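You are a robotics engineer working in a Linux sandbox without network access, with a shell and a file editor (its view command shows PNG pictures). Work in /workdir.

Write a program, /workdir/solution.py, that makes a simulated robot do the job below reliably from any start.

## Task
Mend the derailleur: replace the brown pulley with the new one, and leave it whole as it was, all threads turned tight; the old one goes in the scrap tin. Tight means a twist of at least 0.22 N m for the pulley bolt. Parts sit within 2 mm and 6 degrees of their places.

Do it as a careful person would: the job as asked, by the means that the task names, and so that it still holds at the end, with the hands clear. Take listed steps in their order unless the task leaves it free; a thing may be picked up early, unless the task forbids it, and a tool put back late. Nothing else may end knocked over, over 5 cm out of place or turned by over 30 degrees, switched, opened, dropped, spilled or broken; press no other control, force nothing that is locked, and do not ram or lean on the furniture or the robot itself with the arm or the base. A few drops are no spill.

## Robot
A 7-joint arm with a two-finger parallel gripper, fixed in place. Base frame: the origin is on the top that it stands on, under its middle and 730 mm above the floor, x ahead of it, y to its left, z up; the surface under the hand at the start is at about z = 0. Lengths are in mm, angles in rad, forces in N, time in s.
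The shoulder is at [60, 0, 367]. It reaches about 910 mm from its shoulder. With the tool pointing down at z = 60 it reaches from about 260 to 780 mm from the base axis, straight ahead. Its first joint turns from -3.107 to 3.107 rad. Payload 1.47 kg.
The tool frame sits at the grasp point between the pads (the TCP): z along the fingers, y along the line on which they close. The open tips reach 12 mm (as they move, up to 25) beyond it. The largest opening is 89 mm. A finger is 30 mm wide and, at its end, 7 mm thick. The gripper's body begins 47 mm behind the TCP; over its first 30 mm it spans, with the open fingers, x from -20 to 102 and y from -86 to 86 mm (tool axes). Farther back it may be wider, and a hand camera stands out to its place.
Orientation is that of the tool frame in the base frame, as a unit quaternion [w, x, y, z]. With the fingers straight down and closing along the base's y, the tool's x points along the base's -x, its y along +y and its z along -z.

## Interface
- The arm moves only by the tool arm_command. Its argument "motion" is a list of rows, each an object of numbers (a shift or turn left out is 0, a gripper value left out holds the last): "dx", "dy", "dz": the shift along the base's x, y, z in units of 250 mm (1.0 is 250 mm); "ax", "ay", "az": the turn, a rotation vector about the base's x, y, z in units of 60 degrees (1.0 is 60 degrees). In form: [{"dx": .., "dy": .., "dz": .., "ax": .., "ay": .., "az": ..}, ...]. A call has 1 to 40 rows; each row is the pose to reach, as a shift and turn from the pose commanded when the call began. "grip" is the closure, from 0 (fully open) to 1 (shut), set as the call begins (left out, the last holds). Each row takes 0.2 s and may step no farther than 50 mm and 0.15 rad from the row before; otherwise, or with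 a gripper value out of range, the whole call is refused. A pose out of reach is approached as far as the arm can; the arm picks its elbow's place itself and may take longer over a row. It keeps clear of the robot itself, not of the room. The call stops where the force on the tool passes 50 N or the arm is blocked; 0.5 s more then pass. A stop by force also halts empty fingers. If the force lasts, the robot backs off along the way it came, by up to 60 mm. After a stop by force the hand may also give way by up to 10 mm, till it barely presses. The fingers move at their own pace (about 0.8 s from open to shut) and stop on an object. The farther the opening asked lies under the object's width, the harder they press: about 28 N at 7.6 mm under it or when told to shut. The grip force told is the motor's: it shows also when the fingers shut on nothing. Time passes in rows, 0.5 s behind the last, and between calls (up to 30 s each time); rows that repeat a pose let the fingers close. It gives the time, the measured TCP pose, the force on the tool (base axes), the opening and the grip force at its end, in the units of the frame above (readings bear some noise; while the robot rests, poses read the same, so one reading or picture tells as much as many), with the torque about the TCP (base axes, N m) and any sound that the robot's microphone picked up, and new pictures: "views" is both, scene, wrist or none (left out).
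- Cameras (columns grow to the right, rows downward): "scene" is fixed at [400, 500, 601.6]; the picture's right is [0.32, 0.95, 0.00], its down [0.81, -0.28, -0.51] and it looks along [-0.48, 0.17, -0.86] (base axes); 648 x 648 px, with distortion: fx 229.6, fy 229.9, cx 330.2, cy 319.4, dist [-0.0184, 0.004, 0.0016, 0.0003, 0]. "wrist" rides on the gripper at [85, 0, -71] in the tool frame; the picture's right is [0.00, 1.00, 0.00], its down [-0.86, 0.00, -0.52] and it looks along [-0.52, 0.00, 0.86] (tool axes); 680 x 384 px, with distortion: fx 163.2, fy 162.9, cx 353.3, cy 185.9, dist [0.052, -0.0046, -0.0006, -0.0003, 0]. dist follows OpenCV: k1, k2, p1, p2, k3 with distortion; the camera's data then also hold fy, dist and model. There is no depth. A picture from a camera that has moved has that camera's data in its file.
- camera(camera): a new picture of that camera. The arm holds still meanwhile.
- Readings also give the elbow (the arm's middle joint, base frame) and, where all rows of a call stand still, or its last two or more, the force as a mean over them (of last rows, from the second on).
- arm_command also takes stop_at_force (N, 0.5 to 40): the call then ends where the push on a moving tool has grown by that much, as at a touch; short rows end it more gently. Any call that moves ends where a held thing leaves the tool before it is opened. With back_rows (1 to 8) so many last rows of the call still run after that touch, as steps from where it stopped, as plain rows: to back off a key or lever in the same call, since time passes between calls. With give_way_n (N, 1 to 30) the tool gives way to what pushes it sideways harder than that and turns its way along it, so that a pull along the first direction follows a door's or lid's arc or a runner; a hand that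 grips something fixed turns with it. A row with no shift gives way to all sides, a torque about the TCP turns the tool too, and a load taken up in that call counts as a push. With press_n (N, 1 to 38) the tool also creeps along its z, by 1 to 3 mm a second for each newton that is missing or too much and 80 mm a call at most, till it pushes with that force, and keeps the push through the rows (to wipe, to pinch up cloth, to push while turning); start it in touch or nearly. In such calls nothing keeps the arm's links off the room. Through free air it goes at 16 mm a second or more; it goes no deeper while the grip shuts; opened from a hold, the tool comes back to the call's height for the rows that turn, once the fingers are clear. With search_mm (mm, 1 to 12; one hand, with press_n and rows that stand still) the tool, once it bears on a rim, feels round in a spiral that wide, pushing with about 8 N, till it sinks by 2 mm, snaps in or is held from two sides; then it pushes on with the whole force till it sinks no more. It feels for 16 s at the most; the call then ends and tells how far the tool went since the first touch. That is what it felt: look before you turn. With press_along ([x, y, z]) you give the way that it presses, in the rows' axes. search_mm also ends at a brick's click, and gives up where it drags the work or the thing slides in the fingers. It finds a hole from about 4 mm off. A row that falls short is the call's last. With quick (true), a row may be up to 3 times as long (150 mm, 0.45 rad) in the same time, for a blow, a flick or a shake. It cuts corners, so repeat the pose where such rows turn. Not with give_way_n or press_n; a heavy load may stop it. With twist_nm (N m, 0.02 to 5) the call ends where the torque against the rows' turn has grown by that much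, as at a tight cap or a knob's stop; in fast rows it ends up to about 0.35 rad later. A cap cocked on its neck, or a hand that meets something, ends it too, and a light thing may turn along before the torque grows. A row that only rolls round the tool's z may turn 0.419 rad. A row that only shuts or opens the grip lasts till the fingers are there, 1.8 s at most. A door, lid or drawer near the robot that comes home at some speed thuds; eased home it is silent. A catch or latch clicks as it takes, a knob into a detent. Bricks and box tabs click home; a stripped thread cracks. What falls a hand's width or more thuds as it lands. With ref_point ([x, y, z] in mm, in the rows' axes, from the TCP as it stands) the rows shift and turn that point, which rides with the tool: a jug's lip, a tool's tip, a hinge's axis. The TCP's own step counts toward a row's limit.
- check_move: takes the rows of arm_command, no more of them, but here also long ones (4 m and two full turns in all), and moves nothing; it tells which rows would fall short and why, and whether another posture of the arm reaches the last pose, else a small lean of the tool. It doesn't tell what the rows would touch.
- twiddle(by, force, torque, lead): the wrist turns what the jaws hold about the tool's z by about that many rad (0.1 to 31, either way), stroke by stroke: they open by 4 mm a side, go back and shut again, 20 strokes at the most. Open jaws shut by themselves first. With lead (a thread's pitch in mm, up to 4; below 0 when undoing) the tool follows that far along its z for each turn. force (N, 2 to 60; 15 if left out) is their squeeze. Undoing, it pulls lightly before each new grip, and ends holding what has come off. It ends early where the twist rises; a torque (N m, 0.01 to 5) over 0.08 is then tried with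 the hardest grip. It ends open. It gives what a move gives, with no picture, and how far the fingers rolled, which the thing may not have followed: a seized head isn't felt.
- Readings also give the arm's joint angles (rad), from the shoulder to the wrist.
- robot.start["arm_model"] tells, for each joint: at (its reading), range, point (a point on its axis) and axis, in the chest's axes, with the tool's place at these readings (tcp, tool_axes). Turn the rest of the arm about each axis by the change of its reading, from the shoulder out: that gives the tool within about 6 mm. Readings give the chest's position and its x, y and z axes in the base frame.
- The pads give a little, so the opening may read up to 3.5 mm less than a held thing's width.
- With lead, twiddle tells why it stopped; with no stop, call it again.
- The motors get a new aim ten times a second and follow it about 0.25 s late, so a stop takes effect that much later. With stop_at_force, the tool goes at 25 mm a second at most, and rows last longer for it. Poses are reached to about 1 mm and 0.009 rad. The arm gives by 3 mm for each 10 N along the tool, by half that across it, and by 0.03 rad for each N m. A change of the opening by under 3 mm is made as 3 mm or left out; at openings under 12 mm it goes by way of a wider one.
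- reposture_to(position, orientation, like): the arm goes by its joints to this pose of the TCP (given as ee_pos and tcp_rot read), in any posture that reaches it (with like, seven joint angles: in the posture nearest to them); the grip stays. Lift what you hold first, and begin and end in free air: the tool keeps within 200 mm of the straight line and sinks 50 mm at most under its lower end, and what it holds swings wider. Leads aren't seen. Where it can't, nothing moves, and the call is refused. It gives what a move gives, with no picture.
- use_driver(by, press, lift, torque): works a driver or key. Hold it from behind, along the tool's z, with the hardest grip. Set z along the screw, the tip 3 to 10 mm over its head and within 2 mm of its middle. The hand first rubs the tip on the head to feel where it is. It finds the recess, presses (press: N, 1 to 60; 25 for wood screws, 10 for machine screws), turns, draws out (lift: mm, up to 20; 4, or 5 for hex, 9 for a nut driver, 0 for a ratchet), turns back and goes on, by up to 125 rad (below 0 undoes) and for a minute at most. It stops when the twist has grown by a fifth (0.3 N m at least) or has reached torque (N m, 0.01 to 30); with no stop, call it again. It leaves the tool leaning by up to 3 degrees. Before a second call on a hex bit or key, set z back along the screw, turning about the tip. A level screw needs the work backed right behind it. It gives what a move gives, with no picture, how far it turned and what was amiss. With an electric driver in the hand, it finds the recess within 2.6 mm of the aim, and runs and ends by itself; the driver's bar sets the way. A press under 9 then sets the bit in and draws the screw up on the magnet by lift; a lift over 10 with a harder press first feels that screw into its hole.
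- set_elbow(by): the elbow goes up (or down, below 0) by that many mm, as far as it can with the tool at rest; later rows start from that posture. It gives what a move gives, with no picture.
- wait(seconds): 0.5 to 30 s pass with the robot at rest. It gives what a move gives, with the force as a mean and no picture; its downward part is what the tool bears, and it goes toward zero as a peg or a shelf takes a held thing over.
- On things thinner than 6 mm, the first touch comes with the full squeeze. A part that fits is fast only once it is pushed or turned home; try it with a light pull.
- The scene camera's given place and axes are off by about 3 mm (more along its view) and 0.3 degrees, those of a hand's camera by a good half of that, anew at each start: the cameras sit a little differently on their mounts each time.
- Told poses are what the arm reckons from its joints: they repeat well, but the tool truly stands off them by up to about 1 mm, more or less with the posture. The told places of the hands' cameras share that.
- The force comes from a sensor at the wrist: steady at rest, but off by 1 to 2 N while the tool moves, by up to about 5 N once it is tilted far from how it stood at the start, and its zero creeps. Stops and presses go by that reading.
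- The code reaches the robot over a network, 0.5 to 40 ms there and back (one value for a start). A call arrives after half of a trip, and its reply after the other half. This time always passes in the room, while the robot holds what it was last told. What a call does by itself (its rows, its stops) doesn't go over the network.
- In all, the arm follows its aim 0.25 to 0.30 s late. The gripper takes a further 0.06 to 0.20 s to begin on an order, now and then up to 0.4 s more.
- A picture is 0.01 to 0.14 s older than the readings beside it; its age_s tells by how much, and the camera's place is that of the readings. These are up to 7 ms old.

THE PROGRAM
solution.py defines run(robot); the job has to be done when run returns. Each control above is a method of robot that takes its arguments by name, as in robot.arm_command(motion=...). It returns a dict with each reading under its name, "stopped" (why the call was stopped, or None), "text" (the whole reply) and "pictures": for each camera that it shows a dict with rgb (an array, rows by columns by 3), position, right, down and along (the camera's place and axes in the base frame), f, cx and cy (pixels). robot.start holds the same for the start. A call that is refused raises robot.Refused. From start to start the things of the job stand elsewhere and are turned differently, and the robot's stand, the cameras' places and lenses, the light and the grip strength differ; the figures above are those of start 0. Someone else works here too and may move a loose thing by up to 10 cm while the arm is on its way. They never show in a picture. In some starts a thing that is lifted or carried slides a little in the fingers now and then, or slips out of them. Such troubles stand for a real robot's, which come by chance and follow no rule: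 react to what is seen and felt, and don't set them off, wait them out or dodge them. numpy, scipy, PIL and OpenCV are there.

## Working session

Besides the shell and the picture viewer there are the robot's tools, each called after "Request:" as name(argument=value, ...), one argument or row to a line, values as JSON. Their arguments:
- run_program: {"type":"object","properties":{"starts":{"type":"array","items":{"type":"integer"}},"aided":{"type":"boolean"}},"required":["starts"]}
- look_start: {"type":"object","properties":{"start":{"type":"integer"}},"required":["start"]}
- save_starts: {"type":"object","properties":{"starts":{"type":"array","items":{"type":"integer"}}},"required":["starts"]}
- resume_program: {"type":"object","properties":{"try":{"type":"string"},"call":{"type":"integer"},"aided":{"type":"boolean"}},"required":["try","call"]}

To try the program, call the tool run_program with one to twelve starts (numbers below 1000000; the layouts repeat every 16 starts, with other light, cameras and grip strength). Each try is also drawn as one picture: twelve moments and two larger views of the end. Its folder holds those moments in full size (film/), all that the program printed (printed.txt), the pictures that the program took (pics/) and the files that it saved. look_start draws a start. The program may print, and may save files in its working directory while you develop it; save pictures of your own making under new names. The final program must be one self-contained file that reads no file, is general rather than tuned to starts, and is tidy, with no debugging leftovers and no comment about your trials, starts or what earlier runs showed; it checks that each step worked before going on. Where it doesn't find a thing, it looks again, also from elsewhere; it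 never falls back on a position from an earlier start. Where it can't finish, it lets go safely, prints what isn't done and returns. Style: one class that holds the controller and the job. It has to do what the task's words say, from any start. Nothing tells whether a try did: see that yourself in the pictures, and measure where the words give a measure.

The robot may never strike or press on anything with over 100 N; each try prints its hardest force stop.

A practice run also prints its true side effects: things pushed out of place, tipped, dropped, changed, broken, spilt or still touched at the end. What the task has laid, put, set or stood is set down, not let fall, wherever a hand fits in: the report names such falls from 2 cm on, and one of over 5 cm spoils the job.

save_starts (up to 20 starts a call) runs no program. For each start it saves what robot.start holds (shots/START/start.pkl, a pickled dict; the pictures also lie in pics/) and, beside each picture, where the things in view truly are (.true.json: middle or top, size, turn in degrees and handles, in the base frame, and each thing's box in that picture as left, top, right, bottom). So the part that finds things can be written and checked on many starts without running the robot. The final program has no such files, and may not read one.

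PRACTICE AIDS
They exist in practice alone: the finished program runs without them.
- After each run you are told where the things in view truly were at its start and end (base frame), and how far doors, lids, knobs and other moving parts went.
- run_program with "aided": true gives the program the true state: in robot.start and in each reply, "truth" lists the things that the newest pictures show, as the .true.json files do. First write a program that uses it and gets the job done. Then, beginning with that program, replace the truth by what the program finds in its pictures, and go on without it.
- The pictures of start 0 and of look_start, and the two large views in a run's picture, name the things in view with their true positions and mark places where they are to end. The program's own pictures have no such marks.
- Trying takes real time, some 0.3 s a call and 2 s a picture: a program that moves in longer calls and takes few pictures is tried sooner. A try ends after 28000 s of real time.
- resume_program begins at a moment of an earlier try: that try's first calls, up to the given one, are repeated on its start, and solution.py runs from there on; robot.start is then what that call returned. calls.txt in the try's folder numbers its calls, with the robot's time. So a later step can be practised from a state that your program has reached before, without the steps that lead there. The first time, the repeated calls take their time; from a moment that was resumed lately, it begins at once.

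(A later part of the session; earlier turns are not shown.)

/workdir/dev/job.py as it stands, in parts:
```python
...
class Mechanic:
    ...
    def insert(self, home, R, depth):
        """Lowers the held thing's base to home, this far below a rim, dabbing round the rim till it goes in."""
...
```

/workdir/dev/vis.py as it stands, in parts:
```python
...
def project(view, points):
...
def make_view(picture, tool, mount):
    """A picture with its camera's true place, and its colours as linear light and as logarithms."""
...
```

Request:
run_program(
  starts=[85,86,87,88,89,90,91,92,93,94,95,96],
)

```text
start 85: the program ran to its end; ended at 988 s after 385 calls; force stops 0; side effects: none; picture: runs/042_start85/film.png
truly, at the start (base frame, mm): black pulley middle [339.0, 383.0, 68.0], turned 135.0 degrees; new pulley middle [265.0, 598.0, 23.0], turned 135.0 degrees; cage plate middle [315.0, 407.0, 77.0], turned 135.0 degrees; pulley bolt middle [291.0, 431.0, 70.0], turned 135.0 degrees; brown pulley middle [291.0, 431.0, 68.0], turned 135.0 degrees; scrap tin top [527.0, 308.0, 13.0], turned 135.0 degrees; clamped derailleur middle [320.0, 377.0, 38.0], turned 135.0 degrees; tee handle hex key middle [153.0, 528.0, 58.0], turned 135.0 degrees; repair board middle [343.0, 435.0, 22.0], turned 135.0 degrees; derailleur leaflet middle [265.0, 95.0, 137.0], turned 114.0 degrees; scrap tin middle [527.0, 308.0, 21.0], turned 135.0 degrees
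truly, at the end (base frame, mm): black pulley middle [339.0, 383.0, 68.0], turned 136.0 degrees; new pulley middle [291.0, 431.0, 68.0], turned 136.0 degrees; cage plate middle [315.0, 408.0, 77.0], turned 135.0 degrees; pulley bolt middle [292.0, 431.0, 70.0], turned 82.0 degrees; brown pulley middle [525.0, 308.0, 17.0], turned 36.0 degrees; scrap tin top [527.0, 308.0, 13.0], turned 135.0 degrees; tee handle hex key middle [151.0, 526.0, 58.0], turned 135.0 degrees; repair board middle [343.0, 435.0, 22.0], turned 135.0 degrees; clamped derailleur middle [321.0, 377.0, 38.0], turned 135.0 degrees
The pulley is replaced and both bolts are tight.

start 86: the program ran to its end; ended at 1060 s after 425 calls; force stops 0; side effects: none; picture: runs/042_start86/film.png
truly, at the start (base frame, mm): black pulley middle [268.0, 524.0, 68.0], turned 135.0 degrees; new pulley middle [194.0, 739.0, 23.0], turned 135.0 degrees; cage plate middle [244.0, 548.0, 77.0], turned 135.0 degrees; pulley bolt middle [268.0, 524.0, 70.0], turned 135.0 degrees; pulley bolt middle [220.0, 572.0, 70.0], turned 135.0 degrees; brown pulley middle [220.0, 572.0, 68.0], turned 135.0 degrees; scrap tin top [456.0, 449.0, 13.0], turned 135.0 degrees; derailleur leaflet middle [158.0, 258.0, 133.0], turned 140.0 degrees; clamped derailleur middle [249.0, 518.0, 38.0], turned 135.0 degrees; tee handle hex key middle [82.0, 669.0, 58.0], turned 135.0 degrees; repair board middle [272.0, 576.0, 22.0], turned 135.0 degrees; scrap tin middle [456.0, 449.0, 21.0], turned 135.0 degrees
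truly, at the end (base frame, mm): black pulley middle [267.0, 525.0, 68.0], turned 135.0 degrees; new pulley middle [219.0, 573.0, 68.0], turned 137.0 degrees; cage plate middle [243.0, 549.0, 77.0], turned 135.0 degrees; pulley bolt middle [220.0, 573.0, 70.0], turned 84.0 degrees; brown pulley middle [455.0, 449.0, 17.0], turned 36.0 degrees; scrap tin top [456.0, 449.0, 13.0], turned 135.0 degrees; tee handle hex key middle [83.0, 669.0, 58.0], turned 135.0 degrees; repair board middle [272.0, 577.0, 22.0], turned 135.0 degrees; clamped derailleur middle [249.0, 519.0, 38.0], turned 135.0 degrees; derailleur leaflet middle [158.0, 258.0, 133.0], turned 140.0 degrees
Trying again: the new pulley slipped out of the fingers
The pulley is replaced and both bolts are tight.

start 87: the program ran to its end; ended at 1121 s after 455 calls; force stops 0; side effects: none; picture: runs/042_start87/film.png
truly, at the start (base frame, mm): black pulley middle [339.0, 453.0, 68.0], turned 135.0 degrees; new pulley middle [265.0, 668.0, 23.0], turned 135.0 degrees; cage plate middle [314.0, 477.0, 77.0], turned 135.0 degrees; pulley bolt middle [290.0, 501.0, 70.0], turned 135.0 degrees; brown pulley middle [290.0, 501.0, 68.0], turned 135.0 degrees; scrap tin top [527.0, 379.0, 13.0], turned 135.0 degrees; clamped derailleur middle [320.0, 447.0, 38.0], turned 135.0 degrees; derailleur leaflet middle [178.0, 226.0, 133.0], turned 141.0 degrees; tee handle hex key middle [153.0, 599.0, 58.0], turned 135.0 degrees; repair board middle [343.0, 506.0, 22.0], turned 135.0 degrees; scrap tin middle [527.0, 379.0, 21.0], turned 135.0 degrees
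truly, at the end (base frame, mm): black pulley middle [339.0, 454.0, 68.0], turned 135.0 degrees; new pulley middle [291.0, 502.0, 68.0], turned 136.0 degrees; cage plate middle [314.0, 478.0, 77.0], turned 135.0 degrees; pulley bolt middle [291.0, 502.0, 70.0], turned 127.0 degrees; brown pulley middle [527.0, 379.0, 17.0], turned 37.0 degrees; scrap tin top [527.0, 379.0, 13.0], turned 135.0 degrees; tee handle hex key middle [151.0, 597.0, 58.0], turned 135.0 degrees; repair board middle [343.0, 506.0, 22.0], turned 135.0 degrees; clamped derailleur middle [320.0, 448.0, 38.0], turned 135.0 degrees; derailleur leaflet middle [178.0, 226.0, 133.0], turned 141.0 degrees
Trying again: the plate slipped out of the fingers
The pulley is replaced and both bolts are tight.

start 88: the program ran to its end; ended at 1013 s after 401 calls; force stops 0; side effects: none; picture: runs/042_start88/film.png
truly, at the start (base frame, mm): black pulley middle [339.0, 453.0, 68.0], turned 135.0 degrees; new pulley middle [265.0, 668.0, 23.0], turned 135.0 degrees; cage plate middle [314.0, 477.0, 77.0], turned 135.0 degrees; brown pulley middle [290.0, 501.0, 68.0], turned 135.0 degrees; scrap tin top [527.0, 379.0, 13.0], turned 135.0 degrees; derailleur leaflet middle [235.0, 214.0, 133.0], turned 136.0 degrees; tee handle hex key middle [153.0, 599.0, 58.0], turned 135.0 degrees; clamped derailleur middle [320.0, 447.0, 38.0], turned 135.0 degrees; repair board middle [343.0, 506.0, 22.0], turned 135.0 degrees
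truly, at the end (base frame, mm): black pulley middle [338.0, 454.0, 68.0], turned 127.0 degrees; new pulley middle [290.0, 502.0, 68.0], turned 134.0 degrees; cage plate middle [314.0, 479.0, 77.0], turned 135.0 degrees; brown pulley middle [525.0, 381.0, 17.0], turned 36.0 degrees; scrap tin top [527.0, 379.0, 13.0], turned 135.0 degrees; tee handle hex key middle [152.0, 598.0, 58.0], turned 135.0 degrees; repair board middle [343.0, 506.0, 22.0], turned 135.0 degrees; clamped derailleur middle [320.0, 448.0, 38.0], turned 135.0 degrees; derailleur leaflet middle [235.0, 214.0, 133.0], turned 136.0 degrees
The pulley is replaced and both bolts are tight.

start 89: the program ran to its end; ended at 990 s after 386 calls; force stops 0; side effects: none; picture: runs/042_start89/film.png
truly, at the start (base frame, mm): black pulley middle [339.0, 453.0, 68.0], turned 135.0 degrees; new pulley middle [265.0, 668.0, 23.0], turned 135.0 degrees; cage plate middle [314.0, 477.0, 77.0], turned 135.0 degrees; pulley bolt middle [339.0, 453.0, 70.0], turned 135.0 degrees; brown pulley middle [290.0, 501.0, 68.0], turned 135.0 degrees; scrap tin top [527.0, 379.0, 13.0], turned 135.0 degrees; scrap tin middle [527.0, 379.0, 21.0], turned 135.0 degrees; derailleur leaflet middle [230.0, 222.0, 133.0], turned 137.0 degrees; clamped derailleur middle [320.0, 447.0, 38.0], turned 135.0 degrees; repair board middle [343.0, 506.0, 22.0], turned 135.0 degrees
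truly, at the end (base frame, mm): black pulley middle [339.0, 454.0, 68.0], turned 134.0 degrees; new pulley middle [291.0, 502.0, 68.0], turned 137.0 degrees; cage plate middle [314.0, 478.0, 77.0], turned 134.0 degrees; pulley bolt middle [291.0, 502.0, 70.0], turned 74.0 degrees; brown pulley middle [526.0, 378.0, 17.0], turned 36.0 degrees; scrap tin top [527.0, 379.0, 13.0], turned 135.0 degrees; tee handle hex key middle [153.0, 599.0, 58.0], turned 134.0 degrees; repair board middle [343.0, 506.0, 22.0], turned 135.0 degrees; clamped derailleur middle [320.0, 448.0, 38.0], turned 135.0 degrees; derailleur leaflet middle [230.0, 222.0, 133.0], turned 137.0 degrees
The pulley is replaced and both bolts are tight.

start 90: the program ran to its end; ended at 1287 s after 486 calls; force stops 0; side effects: none; picture: runs/042_start90/film.png
truly, at the start (base frame, mm): black pulley middle [339.0, 383.0, 68.0], turned 135.0 degrees; new pulley middle [265.0, 598.0, 23.0], turned 135.0 degrees; cage plate middle [315.0, 407.0, 77.0], turned 135.0 degrees; brown pulley middle [290.0, 431.0, 68.0], turned 135.0 degrees; scrap tin top [527.0, 308.0, 13.0], turned 135.0 degrees; tee handle hex key middle [153.0, 528.0, 58.0], turned 135.0 degrees; clamped derailleur middle [320.0, 377.0, 38.0], turned 135.0 degrees; repair board middle [343.0, 435.0, 22.0], turned 135.0 degrees; derailleur leaflet middle [271.0, 66.0, 133.0], turned 120.0 degrees; scrap tin middle [527.0, 308.0, 21.0], turned 135.0 degrees
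truly, at the end (base frame, mm): black pulley middle [338.0, 383.0, 68.0], turned 134.0 degrees; new pulley middle [290.0, 431.0, 68.0], turned 134.0 degrees; cage plate middle [314.0, 408.0, 77.0], turned 135.0 degrees; brown pulley middle [525.0, 309.0, 17.0], turned 35.0 degrees; scrap tin top [527.0, 308.0, 13.0], turned 135.0 degrees; tee handle hex key middle [152.0, 528.0, 58.0], turned 135.0 degrees; repair board middle [343.0, 435.0, 22.0], turned 135.0 degrees; clamped derailleur middle [320.0, 377.0, 38.0], turned 135.0 degrees
Trying again: the bolt slipped out of the fingers
The pulley is replaced and both bolts are tight.

start 91: the program ran to its end; ended at 1046 s after 403 calls; force stops 0; side effects: none; picture: runs/042_start91/film.png
truly, at the start (base frame, mm): black pulley middle [339.0, 453.0, 68.0], turned 135.0 degrees; new pulley middle [265.0, 668.0, 23.0], turned 135.0 degrees; cage plate middle [314.0, 477.0, 77.0], turned 135.0 degrees; brown pulley middle [290.0, 501.0, 68.0], turned 135.0 degrees; scrap tin top [527.0, 379.0, 13.0], turned 135.0 degrees; tee handle hex key middle [153.0, 598.0, 58.0], turned 135.0 degrees; derailleur leaflet middle [183.0, 189.0, 133.0], turned 127.0 degrees; clamped derailleur middle [320.0, 447.0, 38.0], turned 135.0 degrees; linen napkin middle [-403.0, 590.0, 131.0], its own corners [[-407.0, 358.0, 132.0], [-190.0, 570.0, 134.0], [-394.0, 799.0, 131.0], [-613.0, 587.0, 131.0]], 100% lying open; repair board middle [343.0, 506.0, 22.0], turned 135.0 degrees
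truly, at the end (base frame, mm): black pulley middle [339.0, 454.0, 68.0], turned 137.0 degrees; new pulley middle [291.0, 502.0, 68.0], turned 139.0 degrees; cage plate middle [314.0, 479.0, 77.0], turned 135.0 degrees; brown pulley middle [526.0, 379.0, 17.0], turned 33.0 degrees; scrap tin top [527.0, 379.0, 13.0], turned 135.0 degrees; tee handle hex key middle [153.0, 599.0, 58.0], turned 134.0 degrees; repair board middle [343.0, 506.0, 22.0], turned 135.0 degrees; clamped derailleur middle [320.0, 448.0, 38.0], turned 135.0 degrees; derailleur leaflet middle [183.0, 189.0, 133.0], turned 127.0 degrees
The pulley is replaced and both bolts are tight.

start 92: the program ran to its end; ended at 962 s after 484 calls; force stops 0; side effects: none; picture: runs/042_start92/film.png
truly, at the start (base frame, mm): black pulley middle [268.0, 524.0, 68.0], turned 135.0 degrees; new pulley middle [194.0, 739.0, 23.0], turned 135.0 degrees; cage plate middle [244.0, 548.0, 77.0], turned 135.0 degrees; pulley bolt middle [268.0, 524.0, 70.0], turned 135.0 degrees; pulley bolt middle [220.0, 572.0, 70.0], turned 135.0 degrees; brown pulley middle [220.0, 572.0, 68.0], turned 135.0 degrees; scrap tin top [456.0, 449.0, 13.0], turned 135.0 degrees; derailleur leaflet middle [132.0, 258.0, 133.0], turned 141.0 degrees
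truly, at the end (base frame, mm): black pulley middle [268.0, 524.0, 68.0], turned 135.0 degrees; new pulley middle [194.0, 739.0, 23.0], turned 135.0 degrees; cage plate middle [244.0, 548.0, 77.0], turned 135.0 degrees; pulley bolt middle [268.0, 524.0, 70.0], turned 169.0 degrees; pulley bolt middle [374.0, 552.0, 19.0], turned -130.0 degrees; brown pulley middle [220.0, 572.0, 68.0], turned 134.0 degrees; scrap tin top [456.0, 449.0, 13.0], turned 135.0 degrees; clamped derailleur middle [249.0, 518.0, 38.0], turned 135.0 degrees; repair board middle [272.0, 577.0, 22.0], turned 135.0 degrees; scrap tin middle [456.0, 449.0, 21.0], turned 135.0 degrees; tee handle hex key middle [81.0, 667.0, 58.0], turned 135.0 degrees; derailleur leaflet middle [132.0, 258.0, 133.0], turned 141.0 degrees
Trying again: the bolt slipped out of the fingers
Stopped: bolt to cage does not work
Not done: take the brown pulley's bolt out; take the black pulley's bolt out; take the plate off; put the brown pulley in the tin; fit the new pulley; put the plate back; insert the brown pulley's bolt; run in the brown pulley's bolt; insert the black pulley's bolt; run in the black pulley's bolt; tighten the brown pulley's bolt; tighten the black pulley's bolt; put the key back

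start 93: the program ran to its end; ended at 1087 s after 415 calls; force stops 0; side effects: none; picture: runs/042_start93/film.png
truly, at the start (base frame, mm): black pulley middle [304.0, 418.0, 68.0], turned 135.0 degrees; new pulley middle [230.0, 633.0, 23.0], turned 135.0 degrees; cage plate middle [279.0, 442.0, 77.0], turned 135.0 degrees; pulley bolt middle [303.0, 418.0, 70.0], turned 135.0 degrees; pulley bolt middle [255.0, 466.0, 70.0], turned 135.0 degrees; brown pulley middle [255.0, 466.0, 68.0], turned 135.0 degrees; scrap tin top [491.0, 343.0, 13.0], turned 135.0 degrees; tee handle hex key middle [118.0, 563.0, 58.0], turned 135.0 degrees; clamped derailleur middle [285.0, 412.0, 38.0], turned 135.0 degrees; repair board middle [308.0, 470.0, 22.0], turned 135.0 degrees; derailleur leaflet middle [233.0, 177.0, 144.0], turned 110.0 degrees; scrap tin middle [491.0, 343.0, 21.0], turned 135.0 degrees
truly, at the end (base frame, mm): black pulley middle [304.0, 419.0, 68.0], turned 135.0 degrees; new pulley middle [256.0, 467.0, 68.0], turned 133.0 degrees; cage plate middle [280.0, 443.0, 77.0], turned 135.0 degrees; brown pulley middle [491.0, 344.0, 17.0], turned 53.0 degrees; scrap tin top [492.0, 343.0, 13.0], turned 135.0 degrees; tee handle hex key middle [119.0, 563.0, 58.0], turned 135.0 degrees; repair board middle [308.0, 470.0, 22.0], turned 135.0 degrees; clamped derailleur middle [285.0, 413.0, 38.0], turned 135.0 degrees; derailleur leaflet middle [232.0, 176.0, 144.0], turned 110.0 degrees
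The pulley is replaced and both bolts are tight.

start 94: the program ran to its end; ended at 1188 s after 497 calls; force stops 0; side effects: none; picture: runs/042_start94/film.png
truly, at the start (base frame, mm): black pulley middle [268.0, 524.0, 68.0], turned 135.0 degrees; new pulley middle [194.0, 739.0, 23.0], turned 135.0 degrees; cage plate middle [244.0, 548.0, 77.0], turned 135.0 degrees; pulley bolt middle [268.0, 524.0, 70.0], turned 135.0 degrees; pulley bolt middle [220.0, 572.0, 70.0], turned 135.0 degrees; brown pulley middle [220.0, 572.0, 68.0], turned 135.0 degrees; scrap tin top [456.0, 449.0, 13.0], turned 135.0 degrees; derailleur leaflet middle [155.0, 269.0, 133.0], turned 145.0 degrees; scrap tin middle [456.0, 449.0, 21.0], turned 135.0 degrees
truly, at the end (base frame, mm): black pulley middle [268.0, 525.0, 68.0], turned 136.0 degrees; new pulley middle [220.0, 573.0, 68.0], turned 134.0 degrees; cage plate middle [243.0, 549.0, 77.0], turned 135.0 degrees; pulley bolt middle [220.0, 573.0, 70.0], turned 81.0 degrees; brown pulley middle [455.0, 448.0, 17.0], turned 36.0 degrees; scrap tin top [456.0, 449.0, 13.0], turned 135.0 degrees; tee handle hex key middle [82.0, 669.0, 58.0], turned 135.0 degrees; repair board middle [272.0, 577.0, 22.0], turned 135.0 degrees; clamped derailleur middle [249.0, 519.0, 38.0], turned 135.0 degrees; derailleur leaflet middle [155.0, 269.0, 133.0], turned 145.0 degrees
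Trying again: the plate slipped out of the fingers
Trying again: the bolt slipped out of the fingers
The pulley is replaced and both bolts are tight.

start 95: the program ran to its end; ended at 1000 s after 388 calls; force stops 0; side effects: none; picture: runs/042_start95/film.png
truly, at the start (base frame, mm): black pulley middle [268.0, 524.0, 68.0], turned 135.0 degrees; new pulley middle [194.0, 739.0, 23.0], turned 135.0 degrees; cage plate middle [244.0, 548.0, 77.0], turned 135.0 degrees; brown pulley middle [220.0, 572.0, 68.0], turned 135.0 degrees; scrap tin top [456.0, 449.0, 13.0], turned 135.0 degrees; derailleur leaflet middle [164.0, 283.0, 133.0], turned 136.0 degrees; tee handle hex key middle [82.0, 669.0, 58.0], turned 135.0 degrees; clamped derailleur middle [249.0, 518.0, 38.0], turned 135.0 degrees; repair board middle [272.0, 576.0, 22.0], turned 135.0 degrees
truly, at the end (base frame, mm): black pulley middle [267.0, 526.0, 68.0], turned 136.0 degrees; new pulley middle [219.0, 574.0, 68.0], turned 137.0 degrees; cage plate middle [243.0, 550.0, 77.0], turned 135.0 degrees; pulley bolt middle [220.0, 573.0, 70.0], turned 85.0 degrees; brown pulley middle [456.0, 449.0, 17.0], turned 35.0 degrees; scrap tin top [456.0, 450.0, 13.0], turned 135.0 degrees; tee handle hex key middle [82.0, 669.0, 58.0], turned 135.0 degrees; repair board middle [272.0, 577.0, 22.0], turned 135.0 degrees; clamped derailleur middle [249.0, 519.0, 38.0], turned 135.0 degrees; derailleur leaflet middle [164.0, 283.0, 133.0], turned 136.0 degrees
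The pulley is replaced and both bolts are tight.

start 96: the program ran to its end; ended at 1230 s after 462 calls; force stops 0; side effects: none; picture: runs/042_start96/film.png
truly, at the start (base frame, mm): black pulley middle [232.0, 489.0, 68.0], turned 135.0 degrees; new pulley middle [159.0, 704.0, 23.0], turned 135.0 degrees; cage plate middle [208.0, 513.0, 77.0], turned 135.0 degrees; pulley bolt middle [184.0, 537.0, 70.0], turned 135.0 degrees; brown pulley middle [184.0, 537.0, 68.0], turned 135.0 degrees; scrap tin top [421.0, 414.0, 13.0], turned 135.0 degrees; derailleur leaflet middle [153.0, 257.0, 133.0], turned 133.0 degrees; clamped derailleur middle [214.0, 483.0, 38.0], turned 135.0 degrees; tee handle hex key middle [47.0, 634.0, 58.0], turned 135.0 degrees; repair board middle [237.0, 541.0, 22.0], turned 135.0 degrees; scrap tin middle [421.0, 414.0, 21.0], turned 135.0 degrees
truly, at the end (base frame, mm): black pulley middle [234.0, 490.0, 68.0], turned 135.0 degrees; new pulley middle [186.0, 538.0, 68.0], turned 137.0 degrees; cage plate middle [209.0, 514.0, 77.0], turned 134.0 degrees; pulley bolt middle [186.0, 538.0, 70.0], turned 78.0 degrees; brown pulley middle [421.0, 414.0, 17.0], turned 54.0 degrees; scrap tin top [421.0, 414.0, 13.0], turned 135.0 degrees; tee handle hex key middle [46.0, 632.0, 58.0], turned 134.0 degrees; repair board middle [237.0, 541.0, 22.0], turned 135.0 degrees; clamped derailleur middle [215.0, 484.0, 38.0], turned 134.0 degrees; derailleur leaflet middle [153.0, 257.0, 133.0], turned 133.0 degrees
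The pulley is replaced and both bolts are tight.
```

View /workdir/runs/042_start92/film.png

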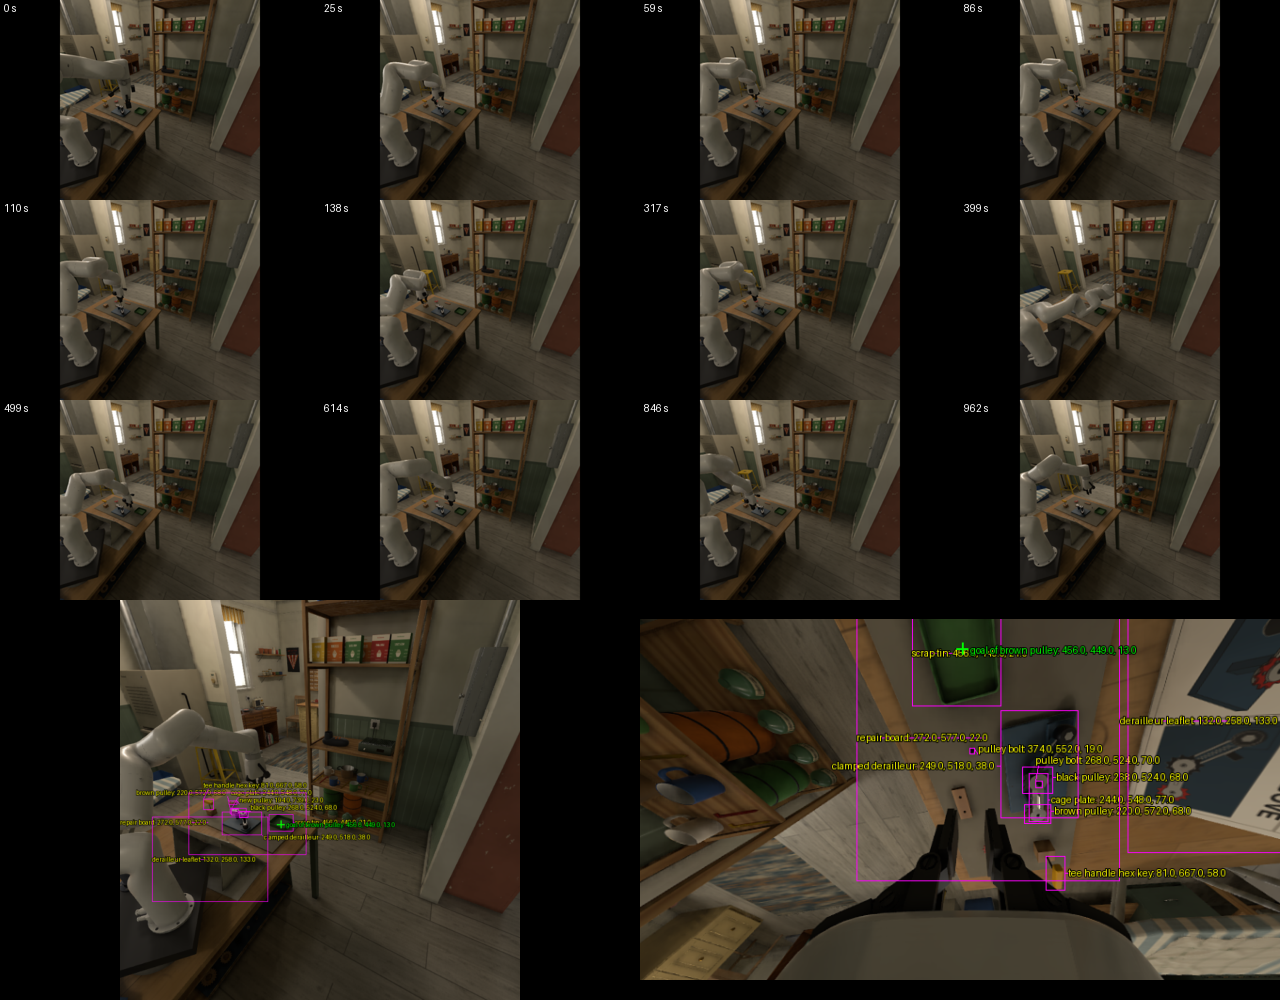

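```bash
cd /workdir; ls runs/042_start92; ls runs/042_start92/pics | wc -l; head -c 1500 runs/042_start92/calls.txt; echo; wc -l runs/042_start92/calls.txt; grep -n -i "twiddle" runs/042_start92/calls.txt | cut -c1-200; cat dev/debug.py; cat dev/build.sh; cat dev/resume.py
```

```text
calls.txt
film
film.png
pics
printed.txt
solution.py
302
1 0.8 s arm_command
2 1.8 s set_elbow
3 6.6 s arm_command
4 7.6 s arm_command
5 8.7 s arm_command
6 11.9 s arm_command
7 12.9 s arm_command
8 13.7 s arm_command
9 14.9 s arm_command
10 15.9 s arm_command
11 19.4 s arm_command
12 21.9 s arm_command
13 23.7 s arm_command
14 24.7 s arm_command
15 30.1 s arm_command
16 31.1 s arm_command
17 34.1 s arm_command
18 35.1 s arm_command
19 37.0 s arm_command
20 38.0 s arm_command
21 39.5 s arm_command
22 42.5 s arm_command
23 43.5 s arm_command
24 44.3 s arm_command
25 46.6 s arm_command
26 47.8 s arm_command
27 49.2 s arm_command
28 50.2 s arm_command
29 53.2 s arm_command
30 54.2 s arm_command
31 56.5 s arm_command
32 57.8 s arm_command
33 58.8 s arm_command
34 59.8 s arm_command
35 61.9 s arm_command
36 68.5 s arm_command
37 70.5 s arm_command
38 73.5 s arm_command
39 75.0 s arm_command
40 78.3 s arm_command
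41 80.1 s arm_command
42 81.1 s arm_command
43 82.1 s arm_command
44 83.1 s arm_command
45 84.1 s arm_command
46 85.1 s arm_command
47 86.1 s arm_command
48 87.0 s arm_command
49 88.0 s arm_command
50 89.0 s arm_command
51 90.0 s arm_command
52 91.2 s arm_command
53 92.0 s arm_command
54 92.9 s set_elbow
55 95.1 s arm_command
56 96.1 s arm_command
57 96.9 s arm_command
58 98.5 s arm_command
59 99.8 s arm_command
60 100.8 s arm_command
61 101.9 s arm_command
62 104.2 s arm_command
63 107.6 s arm_command
64 109.4 s arm_command
65 110.4 s arm_command
66 111.3 s arm_command
67 112.5 s arm_command
68 113.4 s arm_command
69 114.4 s ar
484 runs/042_start92/calls.txt
99:99 215.5 s twiddle
101:101 270.0 s twiddle


import pickle, traceback
_out = open("log.txt", "w")
_views = []
_count = [0]
_truth = [None]


def _fmt(w):
    if isinstance(w, (float, np.floating)):
        return "%.2f" % w
    if isinstance(w, (np.ndarray, list, tuple)):
        try:
            return "[" + " ".join("%.2f" % x if abs(x) < 10 else "%.1f" % x for x in np.ravel(w)) + "]"
        except Exception:
            pass
    return str(w)


def _log(self, *words):
    print("%d/%d" % (_count[0], len(_views) - 1), *map(_fmt, words), file=_out, flush=True)


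Mechanic.log = _log
_make_view = make_view


def make_view(picture, tool, mount):
    _views.append(dict(pic=picture, tool=tool, mount=mount, call=_count[0], truth=_truth[0]))
    return _make_view(picture, tool, mount)


class _Spy:
    def __init__(self, robot):
        self._robot, self.start, self.Refused = robot, robot.start, robot.Refused

    def __getattr__(self, name):
        def call(**kw):
            _count[0] += 1
            r = getattr(self._robot, name)(**kw)
            _truth[0] = r.get("truth")
            if r.get("stopped") and name not in ("use_driver", "twiddle"):
                _log(None, "   STOP", name, r["stopped"].split(";")[0][:70], r.get("ee_pos"), r.get("force"), r.get("width"))
            extra = [l for l in r["text"].split("\n") if "sound" in l or "heard" in l]
            if extra:
                _log(None, "   SOUND", *extra)
            return r
        return call


_states = []
_RESUME = None  # RESUME


_steps, _insist, _work = Mechanic.steps, Mechanic.insist, Mechanic.work


def _logged_steps(self):
    first, steps = 0, _steps(self)
    if _RESUME:
        first, state = pickle.loads(_RESUME)
        self.__dict__.update(state)

    def logged(k, step, *arguments):
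        seen = []

        def call():
            if not seen:
                seen.append(1)
                _states.append((k, _count[0], pickle.dumps((k, {a: b for a, b in self.__dict__.items() if a not in ("robot", "reply")}))))
                self.log("=== STEP", k, step.__name__, arguments, "t", self.reply["t"])
            done = step(*arguments)
            if done and k == len(steps) - 1:
                self.log("=== END t", self.reply["t"])
            return done
        call.__name__ = step.__name__
        return call
    return [(s[0], logged(k, *s[1:])) for k, s in enumerate(steps) if k >= first]


Mechanic.steps = _logged_steps
_run = run


def run(robot):
    try:
        _run(_Spy(robot))
    except Exception:
        traceback.print_exc(file=_out)
        print(traceback.format_exc()[-300:])
    _out.flush()
    pickle.dump(_views, open("views.pkl", "wb"))
    pickle.dump(_states, open("states.pkl", "wb"))
cd /workdir; cat dev/vis.py dev/job.py dev/debug.py > solution.py; python3 -m py_compile solution.py
import sys,pickle,glob,re
d=glob.glob('/workdir/runs/%s*'%sys.argv[1])[0]
S=pickle.load(open(d+'/states.pkl','rb'))
k,call,blob=[x for x in S if x[0]==int(sys.argv[2])][0]
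t=float(re.search(r'=== STEP %d .* t (\S+)'%k,open(d+'/log.txt').read())[1])
call=min((l.split() for l in open(d+'/calls.txt') if l[0].isdigit()),key=lambda w:abs(float(w[1])-t))[0]
s=open('/workdir/solution.py').read().replace('_RESUME = None','_RESUME = %r'%blob)
open('/workdir/solution.py','w').write(s); print('call',call)
```

```bash
cd /workdir; sed -n 95,135p runs/042_start92/calls.txt | tr '\n' ';'; echo; ls runs/042_start92/pics | head -80 | tr '\n' ' '; cat runs/042_start92/pics/$(ls runs/042_start92/pics | grep json | sed -n 30p); cat dev/zoom.py
```

```text
95 148.5 s arm_command;96 150.1 s arm_command;97 151.1 s arm_command;98 152.3 s arm_command;99 215.5 s twiddle;100 219.1 s arm_command;101 270.0 s twiddle;102 271.4 s arm_command;103 272.1 s arm_command;104 273.3 s set_elbow;105 279.6 s arm_command;106 280.6 s arm_command;107 281.6 s arm_command;108 282.6 s arm_command;109 284.6 s arm_command;110 285.6 s arm_command;111 286.6 s arm_command;112 287.6 s arm_command;113 288.9 s arm_command;114 289.8 s arm_command;115 291.7 s arm_command;116 295.7 s arm_command;117 297.1 s arm_command;118 298.5 s arm_command;119 299.7 s arm_command;120 300.9 s arm_command;121 301.8 s arm_command;122 303.0 s arm_command;123 304.0 s arm_command;124 307.5 s arm_command;125 308.5 s arm_command;126 309.7 s arm_command;127 310.7 s arm_command;128 314.4 s arm_command;129 315.4 s arm_command;130 316.5 s arm_command;131 317.5 s arm_command;132 321.4 s arm_command;133 322.4 s arm_command;134 323.6 s arm_command;135 324.6 s arm_command;
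000_scene.json 000_scene.png 000_wrist.json 000_wrist.png 005_wrist.json 005_wrist.png 009_wrist.json 009_wrist.png 012_wrist.json 012_wrist.png 017_wrist.json 017_wrist.png 021_wrist.json 021_wrist.png 023_wrist.json 023_wrist.png 026_wrist.json 026_wrist.png 030_wrist.json 030_wrist.png 039_wrist.json 039_wrist.png 042_wrist.json 042_wrist.png 071_wrist.json 071_wrist.png 076_wrist.json 076_wrist.png 099_wrist.json 099_wrist.png 102_wrist.json 102_wrist.png 113_wrist.json 113_wrist.png 115_wrist.json 115_wrist.png 131_wrist.json 131_wrist.png 133_wrist.json 133_wrist.png 136_wrist.json 136_wrist.png 138_wrist.json 138_wrist.png 140_wrist.json 140_wrist.png 148_wrist.json 148_wrist.png 150_wrist.json 150_wrist.png 152_wrist.json 152_wrist.png 154_wrist.json 154_wrist.png 156_wrist.json 156_wrist.png 159_wrist.json 159_wrist.png 161_wrist.json 161_wrist.png 163_wrist.json 163_wrist.png 165_wrist.json 165_wrist.png 167_wrist.json 167_wrist.png 170_wrist.json 170_wrist.png 172_wrist.json 172_wrist.png 174_wrist.json 174_wrist.png 176_wrist.json 176_wrist.png 178_wrist.json 178_wrist.png 196_wrist.json 196_wrist.png 198_wrist.json 198_wrist.png {"position": [375.4, 561.0, 208.1], "right": [0.7064, -0.7078, -0.0007], "down": [-0.6054, -0.6047, 0.5175], "along": [-0.3667, -0.3651, -0.8557], "f": 163.2, "cx": 353.3, "cy": 185.9, "fy": 162.9, "dist": [0.052, -0.0046, -0.0006, -0.0003, 0], "model": "radial", "age_s": 0.111}import sys,pickle,glob; sys.path.insert(0,'dev')
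import numpy as np, cv2
def views(r): return pickle.load(open(glob.glob('runs/%s*/views.pkl'%r)[0],'rb'))
def crop(v,x=353,y=200,hx=60,hy=60,s=3,tag=''):
    im=v['pic']['rgb'][max(0,y-hy):y+hy,x-hx:x+hx]; im=cv2.resize(im,None,fx=s,fy=s,interpolation=cv2.INTER_CUBIC)
    im=(255*np.clip(im/np.percentile(im,99),0,1)**.7).astype(np.uint8)[:,:,::-1].copy(); cv2.putText(im,tag,(3,14),0,.5,(0,255,255)); return im
def tile(ims,cols,out='v/a.png'):
    ims=list(ims)
    while len(ims)%cols: ims.append(ims[0]*0)
    cv2.imwrite(out,np.vstack([np.hstack(ims[i:i+cols]) for i in range(0,len(ims),cols)]))
if __name__=='__main__':
    V=views(sys.argv[1]); idx=[int(a) for a in sys.argv[2].split(',')]
    o=[float(a) for a in sys.argv[3:]] or [353,200,60,70,3]
    tile([crop(V[i],*map(int,o[:4]),o[4],str(i)) for i in idx],min(len(idx),max(1,int(1600/(2*o[2]*o[4])))))
```

```bash
cd /workdir; cat > dev/pz.py <<'E'
"""pz.py RUN x,y,z idx,idx,... [half] [scale]: crops of a run's pictures round a point"""
import sys,json,glob; sys.path.insert(0,'dev')
import numpy as np, cv2
from vis import *
def load(run,i):
    d=glob.glob('/workdir/runs/%s*/pics'%run)[0]
    j=json.load(open('%s/%03d_wrist.json'%(d,i))); j['rgb']=cv2.imread('%s/%03d_wrist.png'%(d,i))[:,:,::-1].copy()
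    axes=np.array([j['right'],j['down'],j['along']]).T
    cam=np.array([[0,1,0],[-.8558,0,-.5173],[-.5173,0,.8558]]).T
    R=axes@cam.T
    tool=(np.array(j['position'])-R@[85,0,-71],R)
    return make_view(j,tool,np.zeros(3))
def crop(v,P,h=22,s=7,tag=''):
    x,y=np.rint(project(v,P)).astype(int)
    im=np.pad(v['rgb'],((400,400),(400,400),(0,0)))[y+400-h:y+400+h,x+400-h:x+400+h]
    im=cv2.resize(im,None,fx=s,fy=s,interpolation=cv2.INTER_CUBIC)
    im=(255*np.clip(im/max(1,np.percentile(im,99.5)),0,1)**.7).astype(np.uint8)[:,:,::-1].copy(); cv2.putText(im,tag,(3,14),0,.5,(0,255,255)); return im
def tile(ims,cols,out='/workdir/v/a.png'):
    ims=list(ims)
    while len(ims)%cols: ims.append(ims[0]*0)
    cv2.imwrite(out,np.vstack([np.hstack(ims[i:i+cols]) for i in range(0,len(ims),cols)]))
if __name__=='__main__':
    P=np.array([float(a) for a in sys.argv[2].split(',')]); idx=[int(a) for a in sys.argv[3].split(',')]
    h=int(sys.argv[4]) if len(sys.argv)>4 else 22; s=int(sys.argv[5]) if len(sys.argv)>5 else 6
    tile([crop(load(sys.argv[1],i),P,h,s,str(i)) for i in idx],min(len(idx),1400//(2*h*s)))
E
python3 dev/pz.py 042_start92 374,552,19 131,133,136,138,140,148,150,152,154,156,159,161,163,165,167,170,172,174,176,178
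```

```text
(no output)
```

View /workdir/v/a.png

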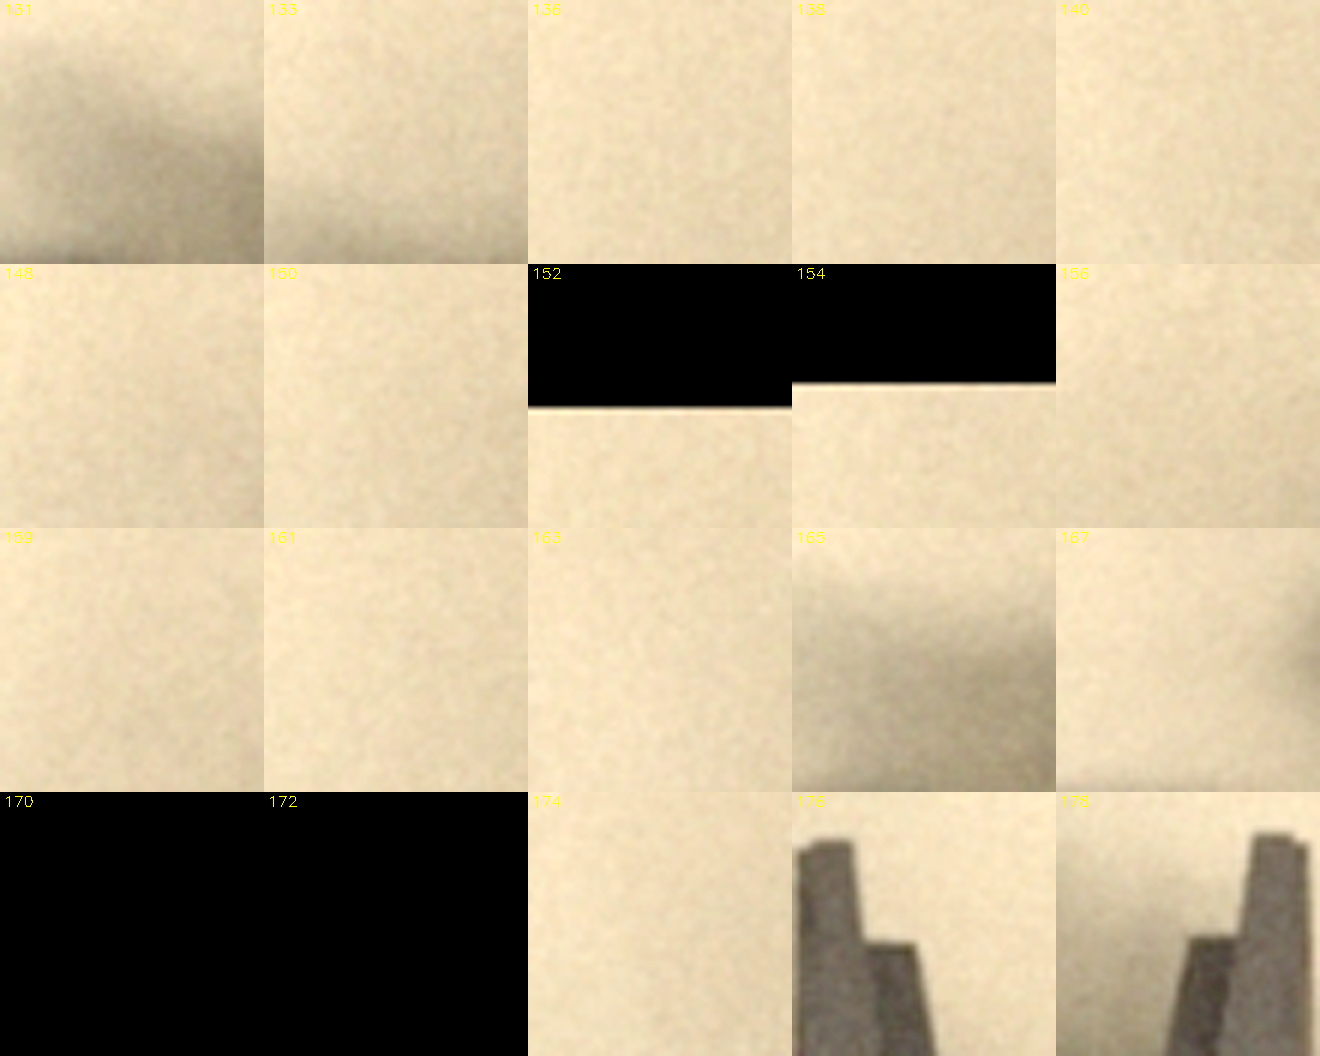

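```bash
cd /workdir; ls runs/042_start92/pics | grep wrist.png | cut -c1-3 | tr '\n' ' '; python3 - <<'E'
import sys; sys.path.insert(0,'dev')
from pz import *
ims=[]
for i in (131,133,136,140,148,150,178,196):
    v=load('042_start92',i); im=v['rgb'][20:330,150:550]; im=cv2.resize(im,None,fx=1.7,fy=1.2*1.7/1.2,interpolation=cv2.INTER_CUBIC)
    im=(255*np.clip(im/np.percentile(im,99.5),0,1)**.7).astype(np.uint8)[:,:,::-1].copy(); cv2.putText(im,str(i),(3,14),0,.5,(0,255,255)); ims.append(im)
    print(i,v['tool'][0].round(1))
tile(ims[:6],2)
E
```

```text
000 005 009 012 017 021 023 026 030 039 042 071 076 099 102 113 115 131 133 136 138 140 148 150 152 154 156 159 161 163 165 167 170 172 174 176 178 196 198 209 211 219 221 223 225 227 229 232 234 236 238 240 242 245 254 256 264 266 268 270 272 274 276 279 281 283 285 287 289 291 294 304 306 314 316 318 320 322 324 326 328 331 333 335 337 339 349 351 358 360 362 364 366 368 371 373 375 377 379 381 383 393 395 402 404 406 408 410 412 414 417 419 421 423 425 427 436 438 446 448 450 452 454 456 458 460 462 464 466 469 471 473 475 485 487 495 497 499 501 503 505 507 509 511 513 515 517 519 522 524 131 [307.6 668.7 150.9]
133 [296.3 629.3 137.5]
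136 [237.3 541.6 137.7]
140 [297.7 504.7 137.3]
148 [265.1 607.  137.2]
150 [314.6 557.2 137. ]
178 [338.2 638.1 137.6]
196 [368.2 489.4 135.7]
```

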